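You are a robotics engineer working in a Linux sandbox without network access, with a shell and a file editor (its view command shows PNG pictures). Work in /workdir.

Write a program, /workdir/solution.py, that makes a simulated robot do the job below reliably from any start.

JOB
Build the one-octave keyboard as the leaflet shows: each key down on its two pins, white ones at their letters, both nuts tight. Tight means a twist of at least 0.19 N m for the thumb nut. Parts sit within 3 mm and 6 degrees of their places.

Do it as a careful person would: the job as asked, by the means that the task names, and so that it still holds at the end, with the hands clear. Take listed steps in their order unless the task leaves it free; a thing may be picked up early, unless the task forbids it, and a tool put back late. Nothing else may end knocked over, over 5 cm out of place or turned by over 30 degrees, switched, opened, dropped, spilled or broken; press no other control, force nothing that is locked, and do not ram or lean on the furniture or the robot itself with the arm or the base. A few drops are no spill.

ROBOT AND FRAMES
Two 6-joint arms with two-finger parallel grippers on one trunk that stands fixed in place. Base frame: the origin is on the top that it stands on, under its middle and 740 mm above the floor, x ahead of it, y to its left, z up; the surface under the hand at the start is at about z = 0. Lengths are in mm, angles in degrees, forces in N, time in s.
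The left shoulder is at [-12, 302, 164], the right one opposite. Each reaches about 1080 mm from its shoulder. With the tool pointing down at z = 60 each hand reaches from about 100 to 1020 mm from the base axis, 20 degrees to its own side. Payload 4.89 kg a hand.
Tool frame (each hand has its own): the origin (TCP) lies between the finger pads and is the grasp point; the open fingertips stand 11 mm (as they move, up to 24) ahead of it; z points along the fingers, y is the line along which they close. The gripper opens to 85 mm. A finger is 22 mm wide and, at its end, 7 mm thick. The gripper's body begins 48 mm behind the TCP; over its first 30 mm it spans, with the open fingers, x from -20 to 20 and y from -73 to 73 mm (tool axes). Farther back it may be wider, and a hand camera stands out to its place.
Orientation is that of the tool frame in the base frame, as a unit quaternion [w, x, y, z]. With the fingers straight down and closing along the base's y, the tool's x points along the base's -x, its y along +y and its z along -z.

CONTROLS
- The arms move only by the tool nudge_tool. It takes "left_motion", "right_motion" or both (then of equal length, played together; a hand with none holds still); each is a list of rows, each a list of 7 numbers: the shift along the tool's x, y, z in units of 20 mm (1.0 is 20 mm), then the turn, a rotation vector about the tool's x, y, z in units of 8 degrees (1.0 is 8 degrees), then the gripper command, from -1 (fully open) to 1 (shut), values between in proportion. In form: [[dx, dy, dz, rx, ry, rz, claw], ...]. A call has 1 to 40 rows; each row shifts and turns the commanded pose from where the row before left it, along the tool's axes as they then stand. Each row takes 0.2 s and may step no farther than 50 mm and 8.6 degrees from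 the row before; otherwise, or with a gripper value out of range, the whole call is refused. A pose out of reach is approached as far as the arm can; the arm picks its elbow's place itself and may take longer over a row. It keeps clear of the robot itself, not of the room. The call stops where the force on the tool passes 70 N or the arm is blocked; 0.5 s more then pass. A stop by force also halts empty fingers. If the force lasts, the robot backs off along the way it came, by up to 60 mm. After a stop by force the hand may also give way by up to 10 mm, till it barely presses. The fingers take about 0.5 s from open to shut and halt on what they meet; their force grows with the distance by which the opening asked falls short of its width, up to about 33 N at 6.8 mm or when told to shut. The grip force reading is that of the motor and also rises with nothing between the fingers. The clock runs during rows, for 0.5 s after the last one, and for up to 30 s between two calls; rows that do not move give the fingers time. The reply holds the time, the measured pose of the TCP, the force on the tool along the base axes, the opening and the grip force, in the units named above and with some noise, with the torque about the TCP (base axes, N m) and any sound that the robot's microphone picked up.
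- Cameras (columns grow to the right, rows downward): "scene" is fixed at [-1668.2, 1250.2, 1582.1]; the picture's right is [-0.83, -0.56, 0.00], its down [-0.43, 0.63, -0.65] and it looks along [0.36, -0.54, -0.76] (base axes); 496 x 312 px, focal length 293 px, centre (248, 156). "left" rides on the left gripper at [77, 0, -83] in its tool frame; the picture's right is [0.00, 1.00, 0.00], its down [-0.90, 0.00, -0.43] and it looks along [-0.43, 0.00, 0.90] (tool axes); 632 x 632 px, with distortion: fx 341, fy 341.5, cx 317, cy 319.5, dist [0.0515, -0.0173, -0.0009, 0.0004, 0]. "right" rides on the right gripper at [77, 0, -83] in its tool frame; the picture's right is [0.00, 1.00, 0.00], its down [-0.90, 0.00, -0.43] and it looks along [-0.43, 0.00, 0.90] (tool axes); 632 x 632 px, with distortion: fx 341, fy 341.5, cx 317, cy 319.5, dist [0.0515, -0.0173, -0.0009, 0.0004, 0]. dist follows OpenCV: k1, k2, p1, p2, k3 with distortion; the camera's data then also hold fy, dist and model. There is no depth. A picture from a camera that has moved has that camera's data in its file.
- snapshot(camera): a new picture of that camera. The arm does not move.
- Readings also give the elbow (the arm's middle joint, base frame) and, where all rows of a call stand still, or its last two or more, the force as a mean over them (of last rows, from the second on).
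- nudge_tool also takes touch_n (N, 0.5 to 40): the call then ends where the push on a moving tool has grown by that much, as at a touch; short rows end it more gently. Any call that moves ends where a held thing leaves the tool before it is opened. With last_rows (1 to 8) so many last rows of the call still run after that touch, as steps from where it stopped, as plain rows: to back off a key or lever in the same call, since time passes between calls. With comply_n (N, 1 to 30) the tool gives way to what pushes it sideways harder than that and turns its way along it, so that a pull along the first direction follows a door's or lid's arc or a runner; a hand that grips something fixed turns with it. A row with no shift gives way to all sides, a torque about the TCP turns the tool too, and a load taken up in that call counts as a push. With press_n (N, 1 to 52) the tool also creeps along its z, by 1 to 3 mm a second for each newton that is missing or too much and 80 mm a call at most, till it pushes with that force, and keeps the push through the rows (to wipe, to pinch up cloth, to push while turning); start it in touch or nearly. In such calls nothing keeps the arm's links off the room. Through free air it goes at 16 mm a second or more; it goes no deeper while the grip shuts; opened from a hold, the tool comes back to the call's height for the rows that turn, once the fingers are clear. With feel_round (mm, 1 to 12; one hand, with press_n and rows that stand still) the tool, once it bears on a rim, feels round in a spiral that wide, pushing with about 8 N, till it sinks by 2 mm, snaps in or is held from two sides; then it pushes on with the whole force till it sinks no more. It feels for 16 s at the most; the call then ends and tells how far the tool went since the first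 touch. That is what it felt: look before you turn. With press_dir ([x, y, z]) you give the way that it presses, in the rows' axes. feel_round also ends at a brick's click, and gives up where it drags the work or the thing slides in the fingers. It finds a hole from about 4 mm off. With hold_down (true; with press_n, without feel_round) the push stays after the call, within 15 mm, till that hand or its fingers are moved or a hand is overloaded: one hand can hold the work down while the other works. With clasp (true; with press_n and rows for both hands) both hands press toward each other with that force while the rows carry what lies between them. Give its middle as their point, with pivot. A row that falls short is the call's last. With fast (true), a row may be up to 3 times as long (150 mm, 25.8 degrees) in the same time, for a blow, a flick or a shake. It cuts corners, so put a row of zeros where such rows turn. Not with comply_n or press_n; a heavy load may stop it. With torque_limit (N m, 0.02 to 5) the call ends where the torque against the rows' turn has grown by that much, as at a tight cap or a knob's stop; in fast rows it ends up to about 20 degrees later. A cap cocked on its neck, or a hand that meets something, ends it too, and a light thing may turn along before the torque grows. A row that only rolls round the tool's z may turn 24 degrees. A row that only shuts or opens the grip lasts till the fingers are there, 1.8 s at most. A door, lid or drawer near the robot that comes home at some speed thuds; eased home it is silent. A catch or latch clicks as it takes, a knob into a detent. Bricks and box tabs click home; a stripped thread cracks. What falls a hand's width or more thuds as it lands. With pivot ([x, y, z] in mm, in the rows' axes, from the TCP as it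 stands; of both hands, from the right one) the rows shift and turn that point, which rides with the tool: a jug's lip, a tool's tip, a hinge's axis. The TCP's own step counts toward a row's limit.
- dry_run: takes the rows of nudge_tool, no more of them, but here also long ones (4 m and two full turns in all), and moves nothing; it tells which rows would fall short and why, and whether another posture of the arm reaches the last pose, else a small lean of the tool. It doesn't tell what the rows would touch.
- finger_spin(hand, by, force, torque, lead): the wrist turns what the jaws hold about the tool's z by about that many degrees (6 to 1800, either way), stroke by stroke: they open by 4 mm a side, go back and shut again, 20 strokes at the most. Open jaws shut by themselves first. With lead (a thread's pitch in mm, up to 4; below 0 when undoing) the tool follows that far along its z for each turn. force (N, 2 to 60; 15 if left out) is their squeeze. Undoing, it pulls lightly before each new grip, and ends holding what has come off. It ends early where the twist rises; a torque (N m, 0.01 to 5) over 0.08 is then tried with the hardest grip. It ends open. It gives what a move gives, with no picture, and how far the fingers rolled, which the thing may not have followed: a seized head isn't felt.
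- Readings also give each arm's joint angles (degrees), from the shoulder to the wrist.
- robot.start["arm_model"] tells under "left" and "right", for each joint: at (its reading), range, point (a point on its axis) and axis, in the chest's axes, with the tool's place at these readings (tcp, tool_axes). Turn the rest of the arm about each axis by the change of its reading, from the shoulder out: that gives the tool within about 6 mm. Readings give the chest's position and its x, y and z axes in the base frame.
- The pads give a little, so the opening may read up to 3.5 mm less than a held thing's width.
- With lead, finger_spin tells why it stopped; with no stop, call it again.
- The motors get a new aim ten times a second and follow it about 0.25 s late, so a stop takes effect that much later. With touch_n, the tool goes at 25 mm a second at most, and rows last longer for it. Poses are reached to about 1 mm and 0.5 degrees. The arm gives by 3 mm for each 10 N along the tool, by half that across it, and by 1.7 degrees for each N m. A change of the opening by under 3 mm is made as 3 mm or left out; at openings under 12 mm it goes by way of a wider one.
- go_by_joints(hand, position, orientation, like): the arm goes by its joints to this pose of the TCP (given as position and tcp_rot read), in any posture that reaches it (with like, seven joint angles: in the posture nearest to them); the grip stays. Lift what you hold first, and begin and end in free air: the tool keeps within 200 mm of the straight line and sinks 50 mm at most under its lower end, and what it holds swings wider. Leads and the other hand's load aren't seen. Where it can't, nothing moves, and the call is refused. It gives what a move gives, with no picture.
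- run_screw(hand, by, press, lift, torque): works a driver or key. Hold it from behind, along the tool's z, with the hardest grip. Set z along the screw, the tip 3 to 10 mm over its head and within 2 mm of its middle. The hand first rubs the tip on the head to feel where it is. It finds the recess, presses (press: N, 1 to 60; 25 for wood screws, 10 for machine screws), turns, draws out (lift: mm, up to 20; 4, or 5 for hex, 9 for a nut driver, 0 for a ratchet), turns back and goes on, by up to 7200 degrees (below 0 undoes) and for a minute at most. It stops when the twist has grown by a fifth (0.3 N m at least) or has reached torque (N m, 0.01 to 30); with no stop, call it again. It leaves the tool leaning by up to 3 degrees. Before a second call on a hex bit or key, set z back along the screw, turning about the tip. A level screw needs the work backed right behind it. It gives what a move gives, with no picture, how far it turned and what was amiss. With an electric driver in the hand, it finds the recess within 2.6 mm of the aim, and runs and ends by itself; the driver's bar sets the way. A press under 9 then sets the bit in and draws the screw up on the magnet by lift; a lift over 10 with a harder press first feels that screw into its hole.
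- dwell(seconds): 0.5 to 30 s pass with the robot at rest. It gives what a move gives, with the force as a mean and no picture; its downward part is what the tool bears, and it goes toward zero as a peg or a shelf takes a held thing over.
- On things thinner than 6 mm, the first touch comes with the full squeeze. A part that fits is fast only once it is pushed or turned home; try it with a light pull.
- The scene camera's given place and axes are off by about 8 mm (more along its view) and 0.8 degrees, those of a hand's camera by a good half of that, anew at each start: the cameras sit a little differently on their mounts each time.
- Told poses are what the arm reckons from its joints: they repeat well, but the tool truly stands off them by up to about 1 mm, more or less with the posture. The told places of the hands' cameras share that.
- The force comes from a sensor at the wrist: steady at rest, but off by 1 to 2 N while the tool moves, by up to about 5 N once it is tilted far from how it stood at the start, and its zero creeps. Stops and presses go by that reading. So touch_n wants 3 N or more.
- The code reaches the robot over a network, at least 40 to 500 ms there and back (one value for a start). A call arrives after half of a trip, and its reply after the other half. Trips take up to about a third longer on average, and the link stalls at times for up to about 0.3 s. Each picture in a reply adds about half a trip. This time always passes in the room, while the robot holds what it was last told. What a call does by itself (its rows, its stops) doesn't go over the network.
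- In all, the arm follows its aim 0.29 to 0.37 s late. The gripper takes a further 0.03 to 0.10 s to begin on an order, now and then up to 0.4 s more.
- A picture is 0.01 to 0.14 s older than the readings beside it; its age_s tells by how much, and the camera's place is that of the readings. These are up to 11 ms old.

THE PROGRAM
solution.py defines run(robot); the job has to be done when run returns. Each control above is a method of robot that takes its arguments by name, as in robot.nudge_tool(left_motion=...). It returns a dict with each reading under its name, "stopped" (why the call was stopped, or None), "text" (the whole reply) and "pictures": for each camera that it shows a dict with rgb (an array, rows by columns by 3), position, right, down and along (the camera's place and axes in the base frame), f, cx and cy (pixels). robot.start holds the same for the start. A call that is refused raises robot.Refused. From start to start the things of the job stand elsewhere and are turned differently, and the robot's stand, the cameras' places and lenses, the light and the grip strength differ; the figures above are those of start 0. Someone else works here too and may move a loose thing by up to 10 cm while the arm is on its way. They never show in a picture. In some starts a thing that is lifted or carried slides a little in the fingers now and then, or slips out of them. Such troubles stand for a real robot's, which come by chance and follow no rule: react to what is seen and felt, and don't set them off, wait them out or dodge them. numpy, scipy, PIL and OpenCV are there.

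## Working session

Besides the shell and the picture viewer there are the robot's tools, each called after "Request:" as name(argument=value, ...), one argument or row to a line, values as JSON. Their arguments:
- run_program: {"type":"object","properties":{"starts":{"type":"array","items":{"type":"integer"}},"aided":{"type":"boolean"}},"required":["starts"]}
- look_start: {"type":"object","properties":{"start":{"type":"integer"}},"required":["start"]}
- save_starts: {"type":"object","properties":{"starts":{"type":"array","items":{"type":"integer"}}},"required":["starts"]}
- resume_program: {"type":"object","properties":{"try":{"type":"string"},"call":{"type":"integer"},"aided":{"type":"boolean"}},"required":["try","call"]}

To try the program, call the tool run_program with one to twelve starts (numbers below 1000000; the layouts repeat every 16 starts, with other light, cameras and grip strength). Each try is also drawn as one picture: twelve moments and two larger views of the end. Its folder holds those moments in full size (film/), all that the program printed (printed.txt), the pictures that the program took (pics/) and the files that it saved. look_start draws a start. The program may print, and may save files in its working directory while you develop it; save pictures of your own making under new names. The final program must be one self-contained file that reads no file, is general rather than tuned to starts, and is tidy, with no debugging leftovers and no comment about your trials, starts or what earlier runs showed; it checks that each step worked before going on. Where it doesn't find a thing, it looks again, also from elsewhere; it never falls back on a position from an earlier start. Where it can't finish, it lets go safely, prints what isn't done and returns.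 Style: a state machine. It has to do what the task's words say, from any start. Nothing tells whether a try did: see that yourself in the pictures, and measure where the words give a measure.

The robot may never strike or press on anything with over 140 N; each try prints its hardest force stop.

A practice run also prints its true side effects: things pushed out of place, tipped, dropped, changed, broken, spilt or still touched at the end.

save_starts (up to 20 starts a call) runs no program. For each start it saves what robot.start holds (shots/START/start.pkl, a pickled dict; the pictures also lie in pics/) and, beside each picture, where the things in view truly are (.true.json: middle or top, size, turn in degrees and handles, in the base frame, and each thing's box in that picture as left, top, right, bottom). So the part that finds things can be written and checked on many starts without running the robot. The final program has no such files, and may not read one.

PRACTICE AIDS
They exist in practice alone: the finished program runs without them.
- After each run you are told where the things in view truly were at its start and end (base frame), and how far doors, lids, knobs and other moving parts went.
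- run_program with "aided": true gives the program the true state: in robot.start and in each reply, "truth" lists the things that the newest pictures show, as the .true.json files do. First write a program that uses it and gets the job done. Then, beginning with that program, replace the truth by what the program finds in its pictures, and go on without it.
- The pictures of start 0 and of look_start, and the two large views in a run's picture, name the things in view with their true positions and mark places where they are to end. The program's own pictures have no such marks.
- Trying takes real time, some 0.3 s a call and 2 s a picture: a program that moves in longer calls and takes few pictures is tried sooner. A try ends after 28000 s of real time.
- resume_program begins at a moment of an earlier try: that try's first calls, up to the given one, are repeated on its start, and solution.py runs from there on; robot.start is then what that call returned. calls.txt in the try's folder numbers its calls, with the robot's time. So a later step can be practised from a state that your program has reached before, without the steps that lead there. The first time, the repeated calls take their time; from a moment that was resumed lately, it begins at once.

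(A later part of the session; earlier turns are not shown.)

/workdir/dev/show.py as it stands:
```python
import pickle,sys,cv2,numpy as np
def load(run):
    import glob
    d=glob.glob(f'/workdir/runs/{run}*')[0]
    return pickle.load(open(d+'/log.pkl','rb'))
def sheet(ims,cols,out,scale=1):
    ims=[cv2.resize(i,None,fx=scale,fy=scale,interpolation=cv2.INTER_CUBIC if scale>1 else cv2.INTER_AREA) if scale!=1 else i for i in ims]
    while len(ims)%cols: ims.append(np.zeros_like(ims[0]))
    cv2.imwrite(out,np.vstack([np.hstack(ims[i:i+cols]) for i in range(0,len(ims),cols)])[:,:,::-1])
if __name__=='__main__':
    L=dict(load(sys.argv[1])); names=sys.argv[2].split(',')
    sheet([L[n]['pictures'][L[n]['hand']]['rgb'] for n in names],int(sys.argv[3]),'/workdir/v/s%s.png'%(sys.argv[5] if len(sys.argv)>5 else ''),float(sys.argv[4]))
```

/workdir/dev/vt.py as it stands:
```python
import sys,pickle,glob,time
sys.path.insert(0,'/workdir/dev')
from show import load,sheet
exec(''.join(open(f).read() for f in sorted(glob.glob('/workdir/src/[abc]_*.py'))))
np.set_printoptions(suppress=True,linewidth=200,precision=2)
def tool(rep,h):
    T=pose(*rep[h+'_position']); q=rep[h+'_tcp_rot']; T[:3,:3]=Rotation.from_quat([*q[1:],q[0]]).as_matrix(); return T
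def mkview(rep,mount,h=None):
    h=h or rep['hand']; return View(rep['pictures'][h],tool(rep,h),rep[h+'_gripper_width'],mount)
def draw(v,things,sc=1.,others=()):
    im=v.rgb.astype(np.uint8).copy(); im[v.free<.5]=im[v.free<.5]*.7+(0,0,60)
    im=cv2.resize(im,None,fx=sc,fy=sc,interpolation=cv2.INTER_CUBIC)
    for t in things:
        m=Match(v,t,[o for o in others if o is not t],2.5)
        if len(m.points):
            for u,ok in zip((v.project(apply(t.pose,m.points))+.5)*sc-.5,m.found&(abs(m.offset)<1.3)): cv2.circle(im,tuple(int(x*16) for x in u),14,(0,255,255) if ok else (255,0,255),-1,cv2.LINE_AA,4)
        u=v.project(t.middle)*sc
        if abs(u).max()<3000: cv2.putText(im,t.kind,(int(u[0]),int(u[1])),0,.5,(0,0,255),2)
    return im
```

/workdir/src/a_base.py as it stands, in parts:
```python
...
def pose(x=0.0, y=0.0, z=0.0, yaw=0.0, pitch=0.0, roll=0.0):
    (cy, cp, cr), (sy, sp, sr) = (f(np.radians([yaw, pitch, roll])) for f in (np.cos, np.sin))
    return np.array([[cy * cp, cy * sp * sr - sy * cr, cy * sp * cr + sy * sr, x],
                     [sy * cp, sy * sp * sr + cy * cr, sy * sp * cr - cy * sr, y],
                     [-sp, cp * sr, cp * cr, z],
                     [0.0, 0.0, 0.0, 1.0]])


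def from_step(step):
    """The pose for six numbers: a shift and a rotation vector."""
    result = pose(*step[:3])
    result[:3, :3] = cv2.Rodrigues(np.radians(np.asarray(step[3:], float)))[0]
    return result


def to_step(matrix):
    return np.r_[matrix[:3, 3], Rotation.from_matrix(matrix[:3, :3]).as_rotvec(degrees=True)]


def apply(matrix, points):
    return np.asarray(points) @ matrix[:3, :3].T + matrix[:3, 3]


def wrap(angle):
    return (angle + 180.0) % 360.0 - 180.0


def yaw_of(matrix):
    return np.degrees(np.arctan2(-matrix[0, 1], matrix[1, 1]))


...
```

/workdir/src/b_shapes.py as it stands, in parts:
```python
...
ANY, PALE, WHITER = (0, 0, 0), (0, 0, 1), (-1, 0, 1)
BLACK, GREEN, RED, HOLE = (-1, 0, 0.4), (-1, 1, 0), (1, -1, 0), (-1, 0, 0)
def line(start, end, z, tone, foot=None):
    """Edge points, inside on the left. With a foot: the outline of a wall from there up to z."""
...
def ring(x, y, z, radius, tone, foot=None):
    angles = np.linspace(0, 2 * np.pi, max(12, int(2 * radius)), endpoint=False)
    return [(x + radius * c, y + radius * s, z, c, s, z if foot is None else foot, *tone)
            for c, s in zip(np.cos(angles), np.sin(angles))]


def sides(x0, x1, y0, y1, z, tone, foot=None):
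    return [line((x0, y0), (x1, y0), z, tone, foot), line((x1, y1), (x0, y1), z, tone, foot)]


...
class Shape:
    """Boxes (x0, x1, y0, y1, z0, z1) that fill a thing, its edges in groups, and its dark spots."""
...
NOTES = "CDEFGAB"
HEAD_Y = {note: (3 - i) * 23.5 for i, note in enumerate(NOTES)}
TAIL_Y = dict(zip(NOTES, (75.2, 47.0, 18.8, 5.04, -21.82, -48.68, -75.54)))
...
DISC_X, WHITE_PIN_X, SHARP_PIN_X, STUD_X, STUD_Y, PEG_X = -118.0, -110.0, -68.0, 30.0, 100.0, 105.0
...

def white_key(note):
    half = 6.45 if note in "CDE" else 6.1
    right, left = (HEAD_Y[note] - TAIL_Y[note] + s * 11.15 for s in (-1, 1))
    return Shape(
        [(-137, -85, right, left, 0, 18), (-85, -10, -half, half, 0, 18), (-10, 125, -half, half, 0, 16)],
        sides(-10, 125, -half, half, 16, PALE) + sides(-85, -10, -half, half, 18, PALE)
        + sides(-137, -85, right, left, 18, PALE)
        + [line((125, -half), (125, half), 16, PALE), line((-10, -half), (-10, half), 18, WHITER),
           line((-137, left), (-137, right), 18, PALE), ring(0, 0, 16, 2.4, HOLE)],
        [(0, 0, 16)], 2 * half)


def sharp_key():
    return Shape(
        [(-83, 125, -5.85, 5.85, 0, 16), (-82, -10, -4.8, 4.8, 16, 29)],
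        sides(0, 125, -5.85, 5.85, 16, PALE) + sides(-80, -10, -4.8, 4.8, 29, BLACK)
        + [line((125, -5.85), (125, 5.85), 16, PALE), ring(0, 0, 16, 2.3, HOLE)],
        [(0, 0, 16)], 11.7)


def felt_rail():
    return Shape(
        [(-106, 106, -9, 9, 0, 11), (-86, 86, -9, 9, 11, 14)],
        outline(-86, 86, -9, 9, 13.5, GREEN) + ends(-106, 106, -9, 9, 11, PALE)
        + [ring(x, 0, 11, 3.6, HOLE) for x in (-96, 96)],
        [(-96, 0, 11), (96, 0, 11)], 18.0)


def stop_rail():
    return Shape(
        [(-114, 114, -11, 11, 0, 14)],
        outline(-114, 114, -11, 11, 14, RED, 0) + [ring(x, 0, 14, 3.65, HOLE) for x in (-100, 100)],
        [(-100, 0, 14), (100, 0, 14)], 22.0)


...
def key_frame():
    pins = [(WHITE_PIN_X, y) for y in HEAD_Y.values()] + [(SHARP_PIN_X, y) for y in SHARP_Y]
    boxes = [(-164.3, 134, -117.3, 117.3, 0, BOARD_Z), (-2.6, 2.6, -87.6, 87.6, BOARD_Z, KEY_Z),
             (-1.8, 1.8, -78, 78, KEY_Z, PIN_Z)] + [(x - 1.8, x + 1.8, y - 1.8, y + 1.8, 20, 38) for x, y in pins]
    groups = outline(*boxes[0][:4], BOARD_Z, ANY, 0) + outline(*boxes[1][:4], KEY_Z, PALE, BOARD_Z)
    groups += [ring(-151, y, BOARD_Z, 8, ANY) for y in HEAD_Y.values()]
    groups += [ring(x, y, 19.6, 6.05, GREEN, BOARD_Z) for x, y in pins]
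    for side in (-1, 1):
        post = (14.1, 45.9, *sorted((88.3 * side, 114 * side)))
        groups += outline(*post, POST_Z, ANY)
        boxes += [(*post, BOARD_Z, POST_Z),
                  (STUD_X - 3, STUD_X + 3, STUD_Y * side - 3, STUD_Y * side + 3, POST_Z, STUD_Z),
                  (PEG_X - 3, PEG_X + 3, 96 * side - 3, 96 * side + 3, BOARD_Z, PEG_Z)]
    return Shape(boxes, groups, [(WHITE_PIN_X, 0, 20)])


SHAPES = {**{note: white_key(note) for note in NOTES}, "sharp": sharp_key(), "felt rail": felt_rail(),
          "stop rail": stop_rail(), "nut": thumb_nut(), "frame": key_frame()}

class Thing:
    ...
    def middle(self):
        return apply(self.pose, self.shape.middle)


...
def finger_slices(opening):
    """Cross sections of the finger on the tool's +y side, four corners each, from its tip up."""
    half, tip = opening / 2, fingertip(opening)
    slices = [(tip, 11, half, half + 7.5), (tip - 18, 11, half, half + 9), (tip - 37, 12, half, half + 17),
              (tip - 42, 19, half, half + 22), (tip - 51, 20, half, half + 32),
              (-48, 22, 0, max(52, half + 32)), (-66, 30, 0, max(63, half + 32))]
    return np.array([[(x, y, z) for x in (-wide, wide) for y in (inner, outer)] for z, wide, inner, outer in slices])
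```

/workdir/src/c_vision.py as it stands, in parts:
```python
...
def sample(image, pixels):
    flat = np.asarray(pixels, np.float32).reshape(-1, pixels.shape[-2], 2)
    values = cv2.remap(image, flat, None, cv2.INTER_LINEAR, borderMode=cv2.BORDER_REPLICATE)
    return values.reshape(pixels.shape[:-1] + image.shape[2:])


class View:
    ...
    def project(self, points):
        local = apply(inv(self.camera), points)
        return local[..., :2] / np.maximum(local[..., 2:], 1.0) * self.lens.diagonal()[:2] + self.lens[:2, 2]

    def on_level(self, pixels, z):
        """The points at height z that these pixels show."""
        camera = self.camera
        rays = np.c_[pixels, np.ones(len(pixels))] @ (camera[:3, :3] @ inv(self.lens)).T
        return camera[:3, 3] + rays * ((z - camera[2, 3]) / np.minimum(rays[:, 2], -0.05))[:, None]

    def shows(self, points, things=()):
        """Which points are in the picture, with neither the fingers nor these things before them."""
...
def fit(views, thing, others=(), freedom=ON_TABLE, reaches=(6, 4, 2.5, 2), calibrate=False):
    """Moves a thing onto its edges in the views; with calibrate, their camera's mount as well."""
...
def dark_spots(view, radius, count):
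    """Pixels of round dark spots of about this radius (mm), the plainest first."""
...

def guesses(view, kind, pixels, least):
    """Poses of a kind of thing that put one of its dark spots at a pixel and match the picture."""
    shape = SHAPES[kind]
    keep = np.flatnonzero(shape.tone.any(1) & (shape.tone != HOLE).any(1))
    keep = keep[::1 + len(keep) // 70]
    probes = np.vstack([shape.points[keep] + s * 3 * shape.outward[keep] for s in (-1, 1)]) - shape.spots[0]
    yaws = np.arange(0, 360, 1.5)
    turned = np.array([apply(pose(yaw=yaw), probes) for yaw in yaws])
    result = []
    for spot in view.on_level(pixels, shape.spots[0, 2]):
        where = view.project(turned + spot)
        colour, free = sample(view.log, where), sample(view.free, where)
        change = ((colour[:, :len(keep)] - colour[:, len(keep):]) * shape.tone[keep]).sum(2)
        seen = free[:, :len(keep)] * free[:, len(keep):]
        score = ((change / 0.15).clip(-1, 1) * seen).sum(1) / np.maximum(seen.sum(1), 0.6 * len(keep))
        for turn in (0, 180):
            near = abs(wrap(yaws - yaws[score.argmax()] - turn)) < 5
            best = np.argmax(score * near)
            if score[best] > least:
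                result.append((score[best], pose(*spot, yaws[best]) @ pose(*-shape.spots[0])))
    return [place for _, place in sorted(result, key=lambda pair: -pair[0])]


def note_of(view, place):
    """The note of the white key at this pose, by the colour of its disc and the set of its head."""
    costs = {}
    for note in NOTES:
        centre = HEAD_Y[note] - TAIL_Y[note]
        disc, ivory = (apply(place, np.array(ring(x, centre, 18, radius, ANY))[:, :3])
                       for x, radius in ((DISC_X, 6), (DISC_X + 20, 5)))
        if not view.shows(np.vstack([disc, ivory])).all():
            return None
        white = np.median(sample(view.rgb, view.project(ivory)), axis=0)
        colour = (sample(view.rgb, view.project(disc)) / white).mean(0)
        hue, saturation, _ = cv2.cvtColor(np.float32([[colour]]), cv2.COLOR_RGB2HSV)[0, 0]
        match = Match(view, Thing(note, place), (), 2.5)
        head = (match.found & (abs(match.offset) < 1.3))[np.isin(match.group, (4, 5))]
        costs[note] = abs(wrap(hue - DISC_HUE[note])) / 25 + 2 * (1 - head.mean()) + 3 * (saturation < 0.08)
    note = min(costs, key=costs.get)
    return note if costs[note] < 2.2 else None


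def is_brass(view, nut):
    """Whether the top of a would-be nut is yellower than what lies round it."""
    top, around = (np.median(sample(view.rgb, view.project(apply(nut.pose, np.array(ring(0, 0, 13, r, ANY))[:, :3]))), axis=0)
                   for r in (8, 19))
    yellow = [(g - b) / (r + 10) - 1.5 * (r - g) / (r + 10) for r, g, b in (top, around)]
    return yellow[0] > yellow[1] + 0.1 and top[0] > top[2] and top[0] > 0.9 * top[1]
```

```bash
cd /workdir/dev; cat > t1.py <<'E'
from vt import *
for s in (0,1,2,3,5,6,7,9):
    L=dict(load(f'006_start{s}')); mount=np.eye(4); best=0
    for n in ('R1','R2','L0','L1'):
        v=mkview(L[n],mount); t0=time.time(); g=guesses(v,'frame',dark_spots(v,5,25),.4); out=[]
        for p in g[:10]:
            t=Thing('frame',p); q=fit([v],t,freedom=(30,30,8,1,1,10),reaches=(10,6,4,2.5,2)); out.append((np.round(q,2).tolist(),t.pose[:3,3].round(0).tolist(),round(yaw_of(t.pose))))
            if q[0]>best and n[0]=='R' and q[1]>.7: best=q[0]; F=Thing('frame',pose(*t.pose[:2,3],0,yaw_of(t.pose)))
        print(s,n,len(g),sorted(out)[::-1][:2],round(time.time()-t0,2))
    V=[mkview(L['C%d'%i],mount) for i in range(4)]; t0=time.time()
    if best<.5: F.pose=pose(349,-478,0,3)
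    q=fit(V,F,reaches=(20,14,10,6,4,2.5,2),calibrate=True); print('  cal',np.round(q,2),to_step(mount),F.pose[:3,3],round(yaw_of(F.pose),2),[t['centre'] for t in L['C0']['truth'] if t['name']=='key frame'])
    pickle.dump((mount,F.pose),open(f'cal{s}.pk','wb'))
V=[mkview(L['C%d'%i],mount) for i in range(4)]
ims=[draw(v,[F]) for v in V]
L=dict(load('008')); m=from_step(pickle.load(open('cal8.pkl','rb'))[1][:6]); ims+=[draw(mkview(L[n],m),[]) for n in('D1','D4')]
sheet(ims,3,'../v/s1.png')
E
python3 t1.py
```

```text
0 R1 6 [([0.9, 0.6], [322.0, -81.0, 1.0], 1), ([0.52, 0.44], [100.0, -79.0, -8.0], -179)] 0.3
0 R2 9 [([0.82, 0.87], [320.0, -82.0, 2.0], 1), ([0.47, 0.86], [320.0, -107.0, 4.0], 1)] 0.5
0 L0 3 [([0.23, 0.59], [160.0, -80.0, 22.0], -179), ([0.22, 0.59], [154.0, -17.0, -7.0], -180)] 0.18
0 L1 8 [([0.88, 0.86], [332.0, -76.0, -6.0], 1), ([0.54, 0.86], [331.0, -50.0, -4.0], 1)] 0.41
  cal [0.95 0.84] [ 1.69 -0.99  0.2  -0.12  0.09  0.23] [321.2  -77.88  -0.  ] 0.6 [[307.0, -79.0, 39.0]]
1 R1 6 [([0.54, 0.44], [90.0, -297.0, -3.0], 180), ([0.23, 0.57], [136.0, -303.0, 16.0], -180)] 0.29
1 R2 8 [([0.82, 0.88], [308.0, -297.0, -5.0], 0), ([0.48, 0.87], [308.0, -319.0, -5.0], 0)] 0.41
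1 L0 1 [([0.28, 0.68], [259.0, 148.0, -6.0], -86)] 0.11
1 L1 0 [] 0.06
  cal [0.94 0.84] [ 2.65  3.72 -3.21 -0.5   0.07  0.01] [ 314.35 -294.44   -0.  ] -0.09 [[299.0, -296.0, 39.0]]
2 R1 7 [([0.43, 0.61], [302.0, -262.0, 9.0], 1), ([0.4, 0.62], [303.0, -356.0, 7.0], 1)] 0.34
2 R2 8 [([0.84, 0.87], [301.0, -287.0, 8.0], 1), ([0.56, 0.87], [301.0, -314.0, 7.0], 0)] 0.42
2 L0 1 [([0.19, 0.48], [202.0, 208.0, 12.0], 94)] 0.1
2 L1 0 [] 0.06
  cal [0.94 0.83] [ 0.2  -3.49  8.09 -0.33 -0.02 -0.79] [ 304.52 -288.25    0.  ] 1.32 [[288.0, -288.0, 39.0]]
3 R1 10 [([0.91, 0.91], [366.0, -192.0, -4.0], 1), ([0.46, 0.91], [366.0, -168.0, -4.0], 1)] 0.48
3 R2 9 [([0.83, 0.88], [365.0, -192.0, -5.0], 1), ([0.45, 0.88], [366.0, -215.0, 4.0], 2)] 0.47
3 L0 5 [([0.92, 0.74], [365.0, -189.0, -11.0], 2), ([0.3, 0.43], [188.0, -254.0, -14.0], -179)] 0.26
3 L1 4 [([0.46, 0.48], [364.0, -245.0, 3.0], 1), ([0.39, 0.61], [362.0, -201.0, 7.0], -1)] 0.23
  cal [0.94 0.85] [ 1.27  2.24 -4.52 -0.18  0.14 -0.28] [ 366.59 -189.61   -0.  ] 1.58 [[350.0, -190.0, 39.0]]
5 R1 10 [([0.95, 0.7], [335.0, -184.0, -3.0], 0), ([0.45, 0.5], [116.0, -186.0, -2.0], -179)] 0.46
5 R2 9 [([0.84, 0.88], [334.0, -184.0, -2.0], 1), ([0.49, 0.89], [337.0, -159.0, -9.0], 1)] 0.46
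5 L0 9 [([0.41, 0.7], [337.0, -114.0, -3.0], 0), ([0.33, 0.44], [117.0, -196.0, -17.0], -177)] 0.47
5 L1 4 [([0.63, 0.53], [338.0, -227.0, -1.0], 1), ([0.61, 0.8], [337.0, -158.0, -1.0], 1)] 0.22
  cal [0.95 0.85] [-3.6   0.04 -3.37 -0.01  0.48  0.39] [ 333.26 -183.32    0.  ] 0.41 [[318.0, -183.0, 39.0]]
6 R1 7 [([0.65, 0.73], [363.0, -28.0, 12.0], 0), ([0.4, 0.9], [361.0, -96.0, -2.0], 0)] 0.35
6 R2 9 [([0.69, 0.85], [361.0, -30.0, 5.0], -1), ([0.45, 0.87], [361.0, -54.0, 7.0], -1)] 0.46
6 L0 13 [([0.93, 0.92], [363.0, -24.0, 2.0], 0), ([0.54, 0.91], [363.0, -48.0, 1.0], 0)] 0.5
6 L1 9 [([0.71, 0.84], [362.0, -24.0, 6.0], 0), ([0.48, 0.85], [362.0, -48.0, 6.0], 0)] 0.47
  cal [0.93 0.84] [ 1.29  3.38 -2.03 -0.33 -0.11 -0.24] [365.1  -25.53   0.  ] -0.24 [[349.0, -26.0, 39.0]]
7 R1 7 [([0.93, 0.9], [361.0, -384.0, -3.0], 7), ([0.49, 0.57], [143.0, -410.0, -3.0], -173)] 0.36
7 R2 5 [([0.44, 0.78], [366.0, -428.0, -4.0], 7), ([0.41, 0.85], [355.0, -336.0, -3.0], 7)] 0.28
7 L0 1 [([0.2, 0.75], [259.0, 41.0, 9.0], -89)] 0.1
7 L1 0 [] 0.06
  cal [0.92 0.84] [ 2.27  3.91 -2.44 -0.07 -0.04  0.17] [ 362.99 -382.26   -0.  ] 6.77 [[348.0, -384.0, 39.0]]
9 R1 6 [([0.94, 0.63], [348.0, -474.0, 6.0], 3), ([0.55, 0.48], [350.0, -520.0, 6.0], 3)] 0.3
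9 R2 5 [([0.82, 0.58], [348.0, -474.0, 6.0], 3), ([0.62, 0.51], [349.0, -496.0, 7.0], 3)] 0.27
9 L0 1 [([0.21, 0.67], [246.0, 122.0, -4.0], 89)] 0.1
9 L1 0 [] 0.06
  cal [0.94 0.82] [-0.29 -1.15  6.2   0.23 -0.05 -0.05] [ 347.02 -474.27    0.  ] 2.74 [[332.0, -474.0, 39.0]]
```

View /workdir/v/s1.png

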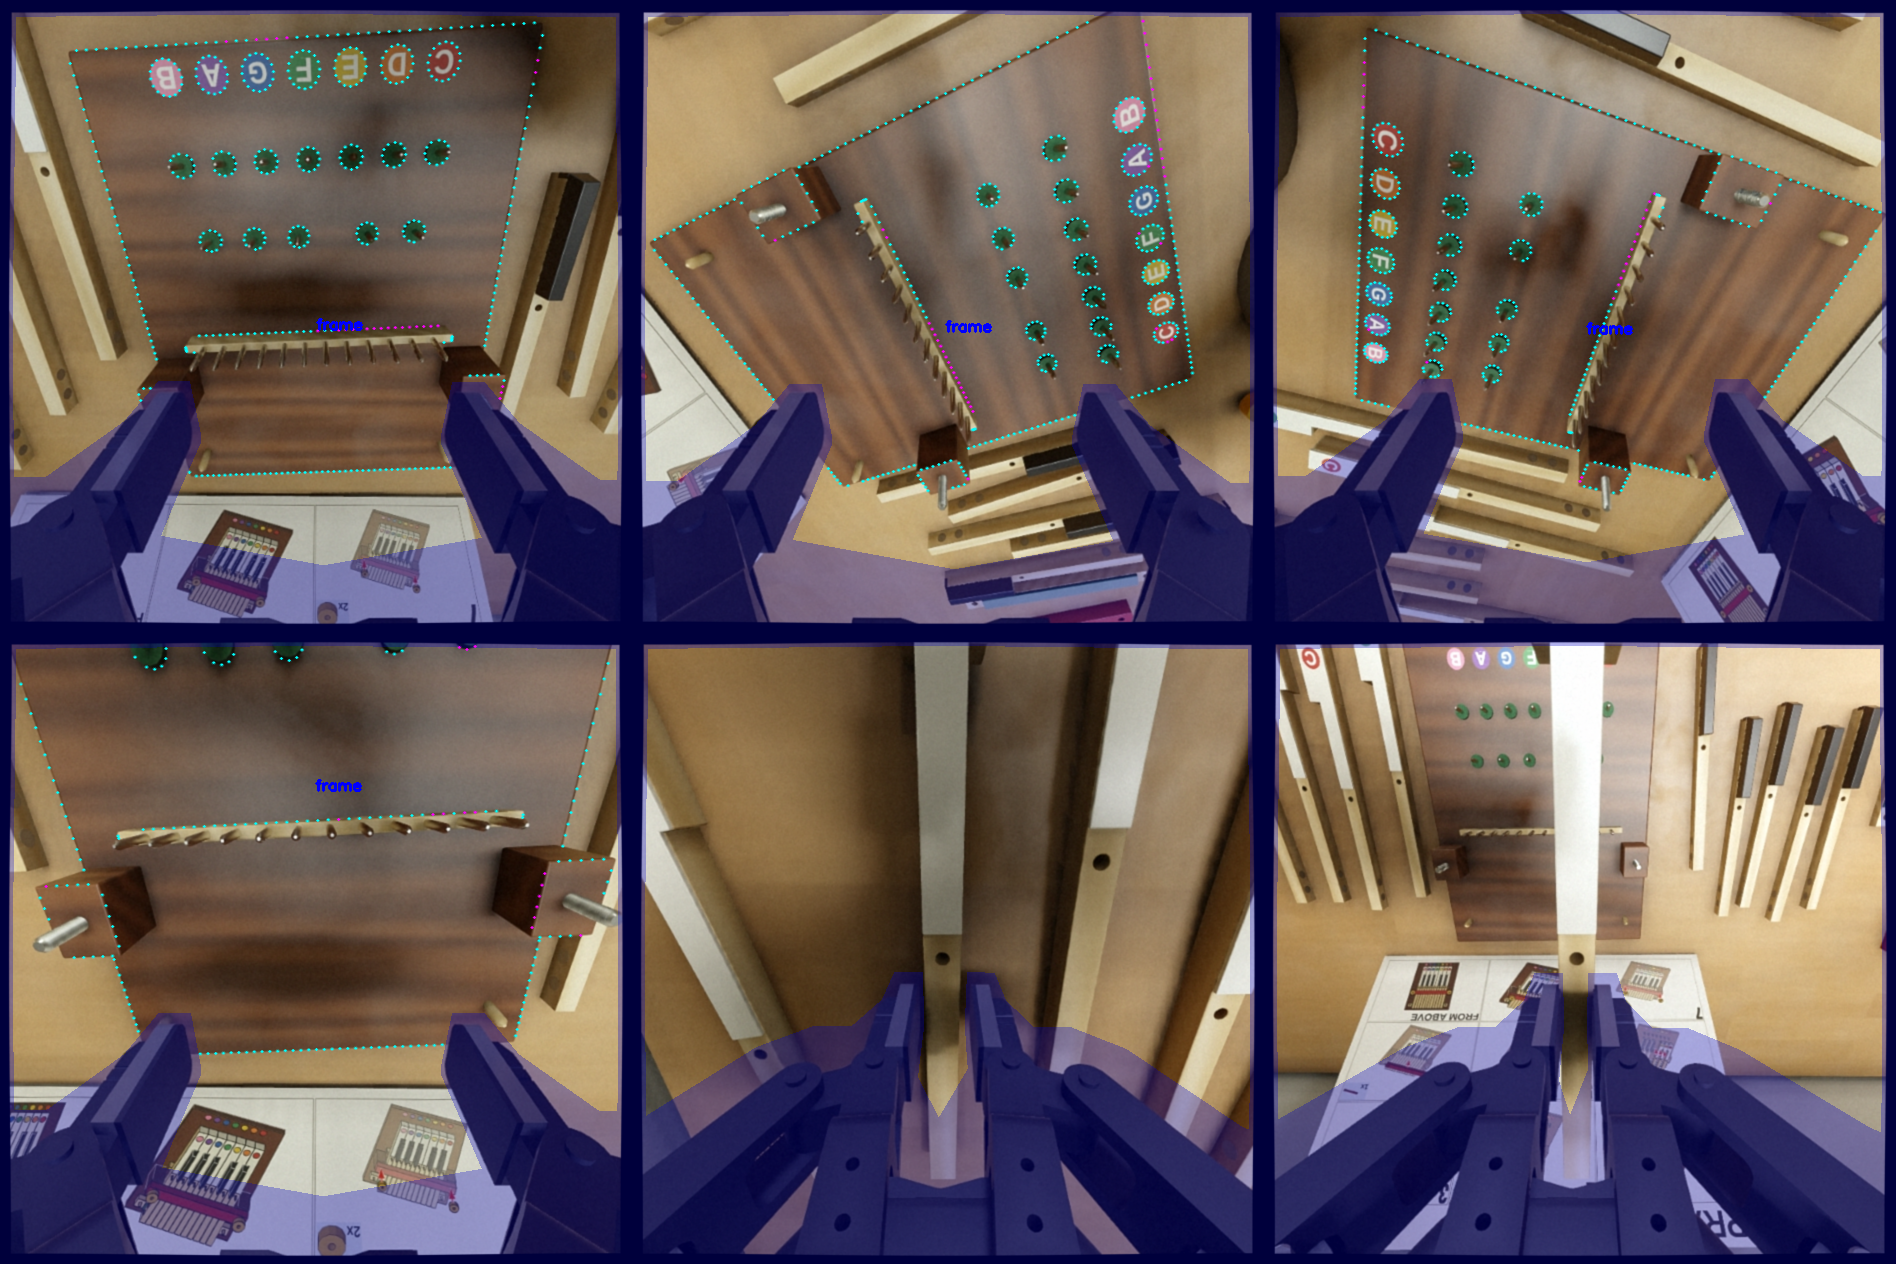

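```bash
cd /workdir/src; python3 - <<'E'
import re
s=open('b_shapes.py').read()
s=s.replace("""(tip - 42, 19, half, half + 22), (tip - 51, 20, half, half + 32),
              (-48, 22, 0, max(52, half + 32)), (-66, 30, 0, max(63, half + 32))]""","""(tip - 42, 19, half + 1, half + 22), (tip - 51, 20, half + 2, half + 32),
              (-48, 20, 9, max(52, half + 32)), (-48.1, 20, 0, max(52, half + 32)), (-66, 30, 0, max(63, half + 32))]""")
s=s.replace("[(-96, 0, 11), (96, 0, 11)]","[(96, 0, 11)]").replace("[(-100, 0, 14), (100, 0, 14)]","[(100, 0, 14)]")
s=s.replace("[(WHITE_PIN_X, 0, 20)])","[(*pins[i], 20) for i in (1, 5, 9)])")
open('b_shapes.py','w').write(s)
s=open('c_vision.py').read()
a=s.index('def guesses'); b=s.index('def note_of')
s=s[:a]+'''def guesses(view, kind, pixels, least):
    """Poses of a kind of thing that put one of its dark spots at a pixel and match the picture, best first."""
    shape = SHAPES[kind]
    keep = np.flatnonzero(shape.tone.any(1) & (shape.tone != HOLE).any(1))
    keep = keep[::1 + len(keep) // 70]
    probes = np.vstack([shape.points[keep] + s * 3 * shape.outward[keep] for s in (-1, 1)])
    yaws = np.arange(0, 360, 1.5)
    result = []
    for spot in shape.spots:
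        turned = np.array([apply(pose(yaw=yaw), probes - spot) for yaw in yaws])
        for point in view.on_level(pixels, spot[2]):
            where = view.project(turned + point)
            colour, free = sample(view.log, where), sample(view.free, where)
            change = ((colour[:, :len(keep)] - colour[:, len(keep):]) * shape.tone[keep]).sum(2)
            seen = free[:, :len(keep)] * free[:, len(keep):]
            score = ((change / 0.15).clip(-1, 1) * seen).sum(1) / np.maximum(seen.sum(1), 0.6 * len(keep))
            for turn in (0, 180):
                best = np.argmax(score * (abs(wrap(yaws - yaws[score.argmax()] - turn)) < 5))
                if score[best] > least:
                    result.append((score[best], pose(*point, yaws[best]) @ pose(*-spot)))
    return [place for _, place in sorted(result, key=lambda pair: -pair[0])]


'''+s[b:]
s+='''

def find_frame(view):
    """The key frame as one picture shows it, and how well."""
    best, best_quality = None, 0.0
    for place in guesses(view, "frame", dark_spots(view, 5, 25), 0.4)[:14]:
        frame = Thing("frame", place)
        quality, share = fit([view], frame, freedom=(30, 30, 8, 1, 1, 10), reaches=(10, 6, 4, 2.5, 2))
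        if share > 0.55 and quality > best_quality:
            best, best_quality = Thing("frame", pose(*frame.pose[:2, 3], 0, yaw_of(frame.pose))), quality
    return best, best_quality


def overlap(a, b):
    """Whether two things claim the same place."""
    middles = (a.shape.boxes[:, ::2] + a.shape.boxes[:, 1::2]) / 2
    return (box_gaps(b, apply(a.pose, middles)) < 1).any()


def box_gaps(thing, points):
    """The distances of points from a thing, below zero inside it."""
    boxes, local = thing.shape.boxes, apply(inv(thing.pose), points)[:, None]
    beyond = np.maximum(boxes[:, ::2] - local, local - boxes[:, 1::2])
    return (norm(beyond.clip(0), axis=2) + beyond.max(2).clip(max=0)).min(1)


def find_parts(view, others):
    """The parts that lie upright on the table. A white key whose disc is hidden comes as kind "white"."""
    pixels = dark_spots(view, 2.8, 60)
    found = []
    for kind in ("white", "sharp", "felt rail", "stop rail", "nut"):
        if kind == "nut":
            places = [pose(*point[:2]) for point in view.on_level(pixels, 13)]
            places = [place for place in places if is_brass(view, Thing(kind, place))]
        else:
            places = guesses(view, kind, pixels, 0.5)
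        for place in places[:20]:
            part = Thing(kind, place)
            fit([view], part, others, reaches=(4, 2.5))
            if kind == "white":
                part.kind = note_of(view, part.pose) or kind
            quality, share = fit([view], part, others, reaches=(2.5, 2))
            if quality > 0.68 and share > 0.45:
                found.append((quality + 0.2 * share, part))
    parts = []
    for _, part in sorted(found, key=lambda pair: -pair[0]):
        if not any(overlap(part, other) or overlap(other, part) for other in [*parts, *others]):
            part.q = _; parts.append(part)
    return parts
'''
open('c_vision.py','w').write(s)
s=open('b_shapes.py').read()
s=s.replace('''def white_key(note):
    half = 6.45 if note in "CDE" else 6.1
    right, left = (HEAD_Y[note] - TAIL_Y[note] + s * 11.15 for s in (-1, 1))
    return Shape(
        [(-137, -85, right, left, 0, 18), (-85, -10, -half, half, 0, 18), (-10, 125, -half, half, 0, 16)],
        sides(-10, 125, -half, half, 16, PALE) + sides(-85, -10, -half, half, 18, PALE)
        + sides(-137, -85, right, left, 18, PALE)
        + [line((125, -half), (125, half), 16, PALE), line((-10, -half), (-10, half), 18, WHITER),
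           line((-137, left), (-137, right), 18, PALE), ring(0, 0, 16, 2.4, HOLE)],
        [(0, 0, 16)], 2 * half)
''','''def white_key(note=None):
    """Without a note: what all white keys have in common."""
    half = 6.45 if note and note in "CDE" else 6.1
    right, left = (HEAD_Y[note] - TAIL_Y[note] + s * 11.15 if note else s * 16.2 for s in (-1, 1))
    head = sides(-137, -85, right, left, 18, PALE) + [line((-137, left), (-137, right), 18, PALE)] if note else []
    return Shape(
        [(-137, -85, right, left, 0, 18), (-85, -10, -half, half, 0, 18), (-10, 125, -half, half, 0, 16)],
        head + sides(-10, 125, -half, half, 16, PALE) + sides(-85, -10, -half, half, 18, PALE)
        + [line((125, -half), (125, half), 16, PALE), line((-10, -half), (-10, half), 18, WHITER),
           ring(0, 0, 16, 2.4, HOLE)],
        [(0, 0, 16)], 2 * half)
''').replace('''"sharp": sharp_key(), "felt rail": felt_rail(),
          "stop''','''"white": white_key(), "sharp": sharp_key(),
          "felt rail": felt_rail(), "stop''')
open('b_shapes.py','w').write(s)
s=open('c_vision.py').read().replace("np.isin(match.group, (4, 5))","match.group < 2"); open('c_vision.py','w').write(s)
E
cd ../dev; cat > t2.py <<'E'
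from vt import *
def tname(n): return n[5].upper() if n.startswith('note ') else {'sharp key':'sharp','thumb nut':'nut'}.get(n,n)
ims=[]
for s in (0,1,2,3,5,6,7,9):
    L=dict(load(f'006_start{s}')); mount,F=pickle.load(open(f'cal{s}.pk','rb')); F=Thing('frame',F)
    T={}
    for r in L.values():
        for t in r['truth']: T[(t['name'],tuple(t['centre']))]=(tname(t['name']),np.array(t['centre'],float))
    for n in ('R0','R1','R2','K0','K1','L0','L1','L2'):
        v=mkview(L[n],mount if n[0]!='L' else np.eye(4)); t0=time.time(); P=find_parts(v,[F]); o=[]; got=set()
        for p in P:
            k,(kind,c)=min(T.items(),key=lambda kv:norm(kv[1][1][:2]-p.middle[:2])); e=norm(c[:2]-p.middle[:2]); got.add(k)
            bad=e>20 or not(kind==p.kind or p.kind=='white' and kind in NOTES)
            o.append(f"{p.kind[:5]}:{p.q:.2f}/{e:.0f}"+(f"!!{kind}" if bad else ''))
        miss=[kind for k,(kind,c) in T.items() if k not in got and kind in SHAPES and v.shows((c+np.array([[-40,0,0],[40,0,0]])*(kind!='nut')),[F]).all()]
        print(s,n,' '.join(o),'MISS',miss,round(time.time()-t0,1))
        if f'{s}{n}' in sys.argv: ims.append(draw(v,P,others=[F]))
if ims: sheet(ims,3,'../v/s1.png')
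E
python3 t2.py; cd ..; python3 - <<'E'
import pickle
for s in range(16):
    r=pickle.load(open(f'/workdir/shots/{s}/start.pkl','rb')); print(s,r['left_position'],r['left_tcp_rot'],r['right_position'],r['right_tcp_rot'],r['right_joint angles'], r['chest position'])
E
```

```text
0 R0 white:1.20/4 white:1.20/1 B:1.20/1 E:1.20/1 C:1.19/1 F:1.19/1 A:1.18/1 nut:0.91/63!!keyboard leaflet MISS [] 1.0
0 R1 white:1.20/1 E:1.20/1 B:1.20/1 C:1.19/1 F:1.19/1 A:1.18/1 white:1.15/4 MISS [] 1.3
0 R2 C:1.20/2 white:1.20/2 F:1.20/1 A:1.20/1 nut:1.20/1 sharp:0.94/10 MISS ['sharp', 'sharp', 'sharp', 'B'] 1.2
0 K0 white:1.20/5 white:1.20/4 white:1.18/6 white:1.17/6 white:1.16/1 white:1.14/4 A:1.13/0 MISS [] 1.1
0 K1 sharp:1.18/1 sharp:1.18/1 sharp:1.17/1 sharp:1.17/1 sharp:1.10/0 felt :1.10/1 MISS [] 1.1
0 L0 nut:1.20/12 nut:1.20/12 sharp:1.19/11 sharp:1.13/11 sharp:1.12/11 white:1.09/16 sharp:1.05/11 sharp:1.04/11 felt :1.04/11 sharp:0.96/39!!C MISS [] 1.1
0 L1 stop :1.20/10 nut:1.20/10 nut:1.20/10 white:1.16/16 felt :1.11/9 F:1.11/11 sharp:1.01/3 nut:0.98/10!!keyboard leaflet sharp:0.98/3 sharp:0.98/3 sharp:0.96/3 MISS ['sharp'] 0.9
0 L2 nut:1.20/13 nut:1.20/15 sharp:1.17/11 sharp:1.08/11 sharp:1.04/12 stop :1.01/10 sharp:1.00/12 nut:0.99/49!!keyboard leaflet sharp:0.99/12 felt :0.98/11 MISS [] 1.3
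1 R0 G:1.20/2 F:1.19/1 white:1.19/2 C:1.18/1 B:1.17/1 sharp:1.14/28!!D E:1.13/1 nut:0.92/67!!keyboard leaflet nut:0.89/58!!keyboard leaflet MISS [] 1.4
1 R1 sharp:1.20/1 F:1.19/2 sharp:1.18/1 sharp:1.15/1 sharp:1.14/28!!A C:1.13/2 sharp:1.11/1 MISS [] 1.1
1 R2 felt :1.20/1 nut:1.20/2 nut:1.20/1 C:1.19/2 sharp:1.18/2 F:1.18/2 sharp:1.14/2 sharp:1.09/2 nut:1.00/20!!keyboard leaflet nut:0.90/14!!keyboard leaflet MISS ['sharp', 'stop rail'] 0.8
1 K0 white:1.19/4 white:1.19/5 white:1.19/5 white:1.17/5 G:1.16/2 MISS [] 1.0
1 K1 sharp:1.20/1 sharp:1.14/2 felt :1.10/1 sharp:1.05/2 nut:0.92/57!!keyboard leaflet MISS [] 1.0
1 L0 sharp:1.20/5 sharp:1.17/4 stop :1.16/4 felt :1.16/4 sharp:1.14/5 sharp:1.11/6 nut:0.89/50!!keyboard leaflet MISS [] 1.0
1 L1 sharp:1.20/6 felt :1.20/4 stop :1.20/3 sharp:1.19/5 sharp:1.19/4 nut:1.17/7 sharp:1.17/4 nut:1.14/7 MISS ['sharp'] 0.9
1 L2 stop :1.16/4 felt :1.16/5 sharp:1.04/6 MISS [] 0.7
2 R0 B:1.20/2 white:1.20/4 F:1.19/2 A:1.19/2 E:1.19/2 white:1.17/3 white:1.15/2 MISS [] 1.1
2 R1 white:1.20/5 sharp:1.20/2 white:1.19/3 F:1.19/2 sharp:1.19/2 sharp:1.10/1 sharp:1.05/2 sharp:1.02/1 MISS [] 1.1
2 R2 C:1.20/2 felt :1.20/1 nut:1.20/2 nut:1.20/2 sharp:1.19/2 white:1.17/3 sharp:1.17/2 sharp:1.04/8 MISS ['F', 'sharp', 'sharp', 'stop rail'] 0.8
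2 K0 white:1.20/5 white:1.18/6 white:1.18/3 white:1.17/5 white:1.16/4 MISS [] 0.6
2 K1 sharp:1.20/1 sharp:1.20/1 sharp:1.14/1 felt :1.08/2 sharp:1.05/1 MISS [] 0.9
2 L0 sharp:1.20/8 sharp:1.19/7 stop :1.18/7 sharp:1.17/6 sharp:1.13/6 sharp:1.10/6 felt :1.09/5 MISS [] 1.0
2 L1 sharp:1.20/8 felt :1.20/5 stop :1.20/6 nut:1.20/9 sharp:1.17/8 sharp:0.91/9 sharp:0.90/10 MISS ['sharp'] 0.9
2 L2 stop :1.08/8 sharp:1.04/10 sharp:1.04/10 felt :0.93/9 MISS [] 0.8
3 R0 white:1.20/2 G:1.20/0 C:1.20/1 white:1.20/5 E:1.20/2 A:1.20/2 F:1.19/1 MISS [] 2.3
3 R1 C:1.20/2 sharp:1.20/2 A:1.19/1 F:1.19/1 sharp:1.19/2 E:1.18/2 white:1.15/4 sharp:1.01/2 MISS [] 2.1
3 R2 E:1.20/2 nut:1.20/2 nut:1.20/2 A:1.19/1 F:1.18/1 sharp:1.17/2 C:1.16/2 felt :1.11/1 sharp:1.08/2 sharp:1.04/8 sharp:1.02/8 nut:0.98/15!!keyboard leaflet MISS [] 1.6
3 K0 white:1.20/2 white:1.19/4 white:1.18/5 white:1.18/3 white:1.18/4 white:1.17/2 sharp:1.14/28!!B MISS [] 1.4
3 K1 sharp:1.20/2 sharp:1.20/2 sharp:1.19/2 sharp:1.14/2 felt :1.09/1 sharp:1.08/2 nut:0.95/62!!keyboard leaflet nut:0.92/46!!keyboard leaflet MISS ['stop rail'] 1.0
3 L0 felt :1.15/3 sharp:1.07/2 sharp:1.05/2 sharp:1.05/1 stop :1.01/5 sharp:0.97/0 sharp:0.94/0 MISS [] 1.0
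3 L1 nut:1.20/0 nut:1.14/7 sharp:1.10/8 sharp:1.07/5 sharp:1.02/8 sharp:0.99/12 felt :0.96/3 stop :0.93/5 sharp:0.89/12 MISS [] 0.9
3 L2 sharp:1.08/5 felt :0.99/4 stop :0.97/1 sharp:0.96/7 sharp:0.95/6 sharp:0.94/9 MISS [] 1.3
5 R0 E:1.20/1 G:1.20/1 F:1.20/1 B:1.20/1 C:1.20/1 A:1.20/1 D:1.19/1 MISS [] 1.4
5 R1 F:1.20/0 A:1.20/0 C:1.20/0 E:1.20/0 sharp:1.20/2 white:1.20/5 sharp:1.18/1 sharp:1.14/2 sharp:1.02/2 nut:0.93/323!!keyboard leaflet MISS [] 1.2
5 R2 E:1.20/1 sharp:1.20/2 white:1.18/6 felt :1.18/2 sharp:1.17/2 sharp:1.16/2 sharp:0.98/7 MISS ['sharp', 'F', 'A', 'nut'] 1.0
5 K0 white:1.20/1 white:1.20/4 A:1.19/1 white:1.18/6 E:1.18/1 C:1.13/1 white:1.12/1 nut:0.90/59!!keyboard leaflet MISS [] 1.2
5 K1 sharp:1.20/1 sharp:1.20/1 sharp:1.18/1 felt :1.18/1 sharp:1.10/1 nut:0.92/60!!keyboard leaflet nut:0.90/43!!keyboard leaflet nut:0.81/99!!keyboard leaflet MISS [] 1.1
5 L0 sharp:1.19/5 sharp:1.17/4 sharp:1.11/4 sharp:1.05/4 sharp:1.04/4 felt :0.97/4 nut:0.91/36!!keyboard leaflet MISS [] 0.9
5 L1 felt :1.20/3 nut:1.20/5 nut:1.20/97!!nut stop :1.19/5 sharp:1.18/2 sharp:1.17/4 sharp:1.01/4 sharp:0.92/5 MISS ['sharp'] 1.0
5 L2 sharp:1.19/5 sharp:1.04/4 sharp:1.04/5 sharp:1.03/4 stop :1.00/5 felt :0.91/5 MISS [] 0.9
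6 R0 B:1.20/1 G:1.20/2 E:1.20/1 white:1.20/5 D:1.19/1 A:1.19/1 white:1.19/6 nut:0.96/57!!keyboard leaflet nut:0.94/60!!keyboard leaflet nut:0.90/52!!keyboard leaflet MISS [] 1.1
6 R1 E:1.20/1 B:1.20/2 G:1.20/2 white:1.20/5 D:1.19/1 A:1.19/1 white:1.19/6 MISS [] 1.3
6 R2 C:1.20/2 A:1.20/3 E:1.20/2 white:1.20/5 F:1.20/2 nut:1.20/3 D:1.20/2 B:1.13/3 sharp:1.10/2 nut:0.88/25!!keyboard leaflet MISS [] 1.3
6 K0 white:1.20/5 white:1.20/3 white:1.18/5 white:1.18/2 white:1.14/4 white:1.12/1 nut:0.84/130!!keyboard leaflet MISS [] 1.7
6 K1 sharp:1.18/1 sharp:1.17/1 sharp:1.06/1 nut:0.83/54!!keyboard leaflet MISS [] 1.0
6 L0 white:1.19/8 white:1.18/8 sharp:1.15/2 sharp:1.14/1 sharp:1.04/2 sharp:1.03/2 sharp:0.96/3 MISS [] 0.9
6 L1 F:1.20/3 sharp:1.20/2 felt :1.20/3 nut:1.20/1 nut:1.20/139!!nut white:1.20/7 sharp:1.18/1 sharp:1.13/23!!A sharp:1.09/1 nut:1.01/19!!keyboard leaflet sharp:0.94/6 MISS ['sharp', 'stop rail'] 1.1
6 L2 sharp:1.17/2 stop :1.15/3 sharp:1.15/3 felt :1.13/2 sharp:1.13/2 sharp:1.06/2 sharp:1.06/1 MISS [] 1.1
7 R0 G:1.20/0 white:1.20/5 D:1.19/1 F:1.19/1 A:1.18/1 white:1.15/5 E:1.13/1 nut:0.94/63!!keyboard leaflet nut:0.90/57!!keyboard leaflet MISS [] 1.1
7 R1 felt :1.20/1 white:1.20/5 sharp:1.18/1 sharp:1.17/1 sharp:1.13/1 sharp:1.05/1 sharp:1.04/1 MISS [] 0.8
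7 R2 sharp:1.20/1 nut:1.20/1 nut:1.20/0 sharp:1.19/1 sharp:1.18/1 white:1.15/5 sharp:1.14/1 felt :1.11/0 sharp:1.00/5 nut:0.92/31!!keyboard leaflet MISS ['stop rail'] 0.8
7 K0 white:1.19/2 white:1.18/5 white:1.18/5 white:1.18/1 G:1.15/0 white:1.15/5 MISS [] 1.2
7 K1 sharp:1.19/0 sharp:1.19/0 sharp:1.18/0 felt :1.18/1 sharp:1.15/1 sharp:1.12/0 nut:0.90/57!!keyboard leaflet nut:0.86/44!!keyboard leaflet MISS [] 1.0
7 L0 sharp:1.08/5 sharp:1.05/4 sharp:0.99/3 felt :0.94/6 sharp:0.94/4 sharp:0.94/4 MISS [] 1.0
7 L1 nut:1.20/3 nut:1.06/4 sharp:0.97/18 felt :0.97/6 stop :0.96/3 sharp:0.94/9 MISS ['sharp', 'sharp'] 0.9
7 L2 felt :0.91/4 MISS [] 0.5
9 R0 G:1.20/1 D:1.20/1 A:1.20/2 white:1.20/3 white:1.17/3 white:1.15/6 white:1.14/6 nut:1.01/588!!A nut:0.98/242!!key frame nut:0.91/244!!key frame MISS [] 1.2
9 R1 sharp:1.20/2 felt :1.20/1 stop :1.20/1 sharp:1.19/1 sharp:1.17/2 sharp:1.11/2 sharp:1.10/1 nut:0.90/275!!key frame MISS [] 1.0
9 R2 sharp:1.20/1 stop :1.20/0 nut:1.20/1 nut:1.20/119!!nut sharp:1.19/1 sharp:1.19/1 felt :1.18/1 sharp:1.18/2 sharp:0.99/6 MISS [] 1.0
9 K0 white:1.20/3 G:1.18/1 white:1.15/3 white:1.13/2 nut:0.91/244!!key frame MISS [] 1.0
9 K1 sharp:1.18/1 sharp:1.17/1 sharp:1.17/1 sharp:1.14/1 felt :1.14/2 nut:0.90/251!!key frame MISS ['stop rail'] 1.0
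9 L0 sharp:1.04/12 stop :1.01/10 felt :0.95/14 sharp:0.94/15 sharp:0.88/14 MISS [] 1.0
9 L1 stop :1.20/10 nut:1.11/114!!nut felt :1.08/12 sharp:1.04/11 sharp:0.94/12 sharp:0.94/12 MISS [] 0.7
9 L2  MISS ['stop rail'] 0.5
0 [559.4, -42.4, 328.5] [0.0, 0.0, 1.0, 0.0] [405.1, -388.1, 324.8] [0.0, 0.0, 1.0, 0.0] [-17.5, -23.9, 0.0, 111.8, 87.9, 90.0, -17.5] [0.0, -0.2, 164.0]
1 [387.2, -34.7, 337.9] [0.0, 0.0, 1.0, 0.0] [155.1, -669.6, 324.7] [0.0, 0.0, 1.0, 0.0] [-99.3, -37.0, 0.0, 117.7, 80.7, 90.0, -99.3] [-0.0, -0.0, 163.8]
2 [465.2, -93.0, 298.4] [0.001, 0.002, 1.0, 0.001] [145.3, -661.9, 297.8] [0.0, 0.0, 1.0, 0.0] [-102.1, -39.5, 0.0, 122.5, 82.9, 90.0, -102.1] [-0.1, 0.2, 164.0]
3 [384.1, -56.8, 350.0] [0.0, 0.0, 1.0, 0.0] [156.8, -671.7, 272.1] [0.0, 0.0, 1.0, -0.001] [-98.6, -37.4, 0.0, 125.6, 88.3, 90.0, -98.6] [0.0, 0.0, 163.8]
4 [386.3, -36.8, 330.5] [-0.002, -0.002, 1.0, -0.002] [361.4, -507.0, 309.1] [-0.001, 0.0, 1.0, 0.0] [-41.3, -29.2, 0.0, 116.8, 87.5, 90.0, -41.3] [0.0, -0.1, 164.1]
5 [466.1, -90.6, 318.3] [0.0, 0.0, 1.0, 0.0] [143.6, -661.4, 360.0] [0.0, 0.0, 1.0, 0.0] [-102.4, -37.8, 0.0, 112.7, 74.9, 90.0, -102.4] [-0.1, 0.2, 164.1]
6 [556.3, 70.6, 270.2] [0.0, 0.0, 1.0, 0.0] [392.5, -400.8, 359.4] [0.0, 0.0, 1.0, 0.0] [-20.4, -25.5, 0.0, 107.6, 82.0, 90.0, -20.4] [0.0, 0.2, 164.0]
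7 [474.9, -9.4, 284.1] [-0.001, 0.0, 1.0, 0.0] [357.4, -490.5, 353.8] [0.0, 0.0, 1.0, 0.0] [-39.3, -30.0, 0.0, 110.6, 80.7, 90.0, -39.3] [-0.0, -0.1, 164.0]
8 [559.9, -36.1, 311.8] [0.0, 0.0, 1.0, 0.0] [309.8, -773.3, 286.1] [0.0, -0.001, 1.0, 0.0] [-72.8, -10.4, 0.0, 108.3, 97.9, 90.0, -72.9] [-0.0, -0.1, 164.2]
9 [472.6, -43.0, 297.6] [0.0, 0.0, 1.0, 0.0] [350.3, -893.7, 273.6] [0.0, 0.0, 1.0, 0.0] [-72.4, 7.2, 0.0, 93.1, 100.4, 90.0, -72.5] [-0.2, -0.0, 164.0]
10 [559.0, -39.9, 306.5] [0.0, 0.001, 1.0, 0.0] [395.2, -504.6, 333.2] [0.003, -0.002, 1.0, -0.002] [-36.9, -24.1, 0.0, 110.8, 87.0, 90.0, -37.1] [0.1, 0.2, 163.8]
11 [560.5, -21.3, 329.1] [0.0, 0.001, 1.0, 0.0] [341.4, -445.8, 312.9] [0.0, 0.0, 1.0, -0.001] [-33.4, -34.5, 0.0, 118.5, 84.1, 90.1, -33.5] [-0.0, 0.1, 164.0]
12 [465.3, -93.0, 327.9] [-0.001, 0.0, 1.0, 0.0] [153.0, -668.0, 287.5] [0.0, 0.0, 1.0, 0.0] [-99.8, -38.1, 0.0, 123.6, 85.5, 90.0, -99.8] [0.1, 0.2, 163.8]
13 [471.4, -53.5, 287.9] [-0.001, 0.0, 1.0, 0.0] [146.1, -662.0, 291.1] [0.0, 0.002, 1.0, 0.0] [-101.8, -39.5, 0.0, 123.5, 84.0, 90.0, -101.5] [0.1, 0.1, 164.1]
14 [651.0, 94.2, 283.1] [0.0, 0.0, 1.0, 0.0] [446.1, -340.0, 310.8] [0.0, 0.001, 1.0, 0.0] [-8.2, -16.5, 0.0, 109.2, 92.7, 90.0, -8.1] [-0.2, -0.1, 164.2]
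15 [471.4, -52.6, 285.5] [0.0, -0.001, 1.0, 0.0] [268.9, -659.8, 320.3] [0.0, 0.0, 1.0, -0.001] [-73.9, -28.5, 0.0, 114.9, 86.5, 90.0, -73.8] [-0.0, -0.2, 164.1]
```

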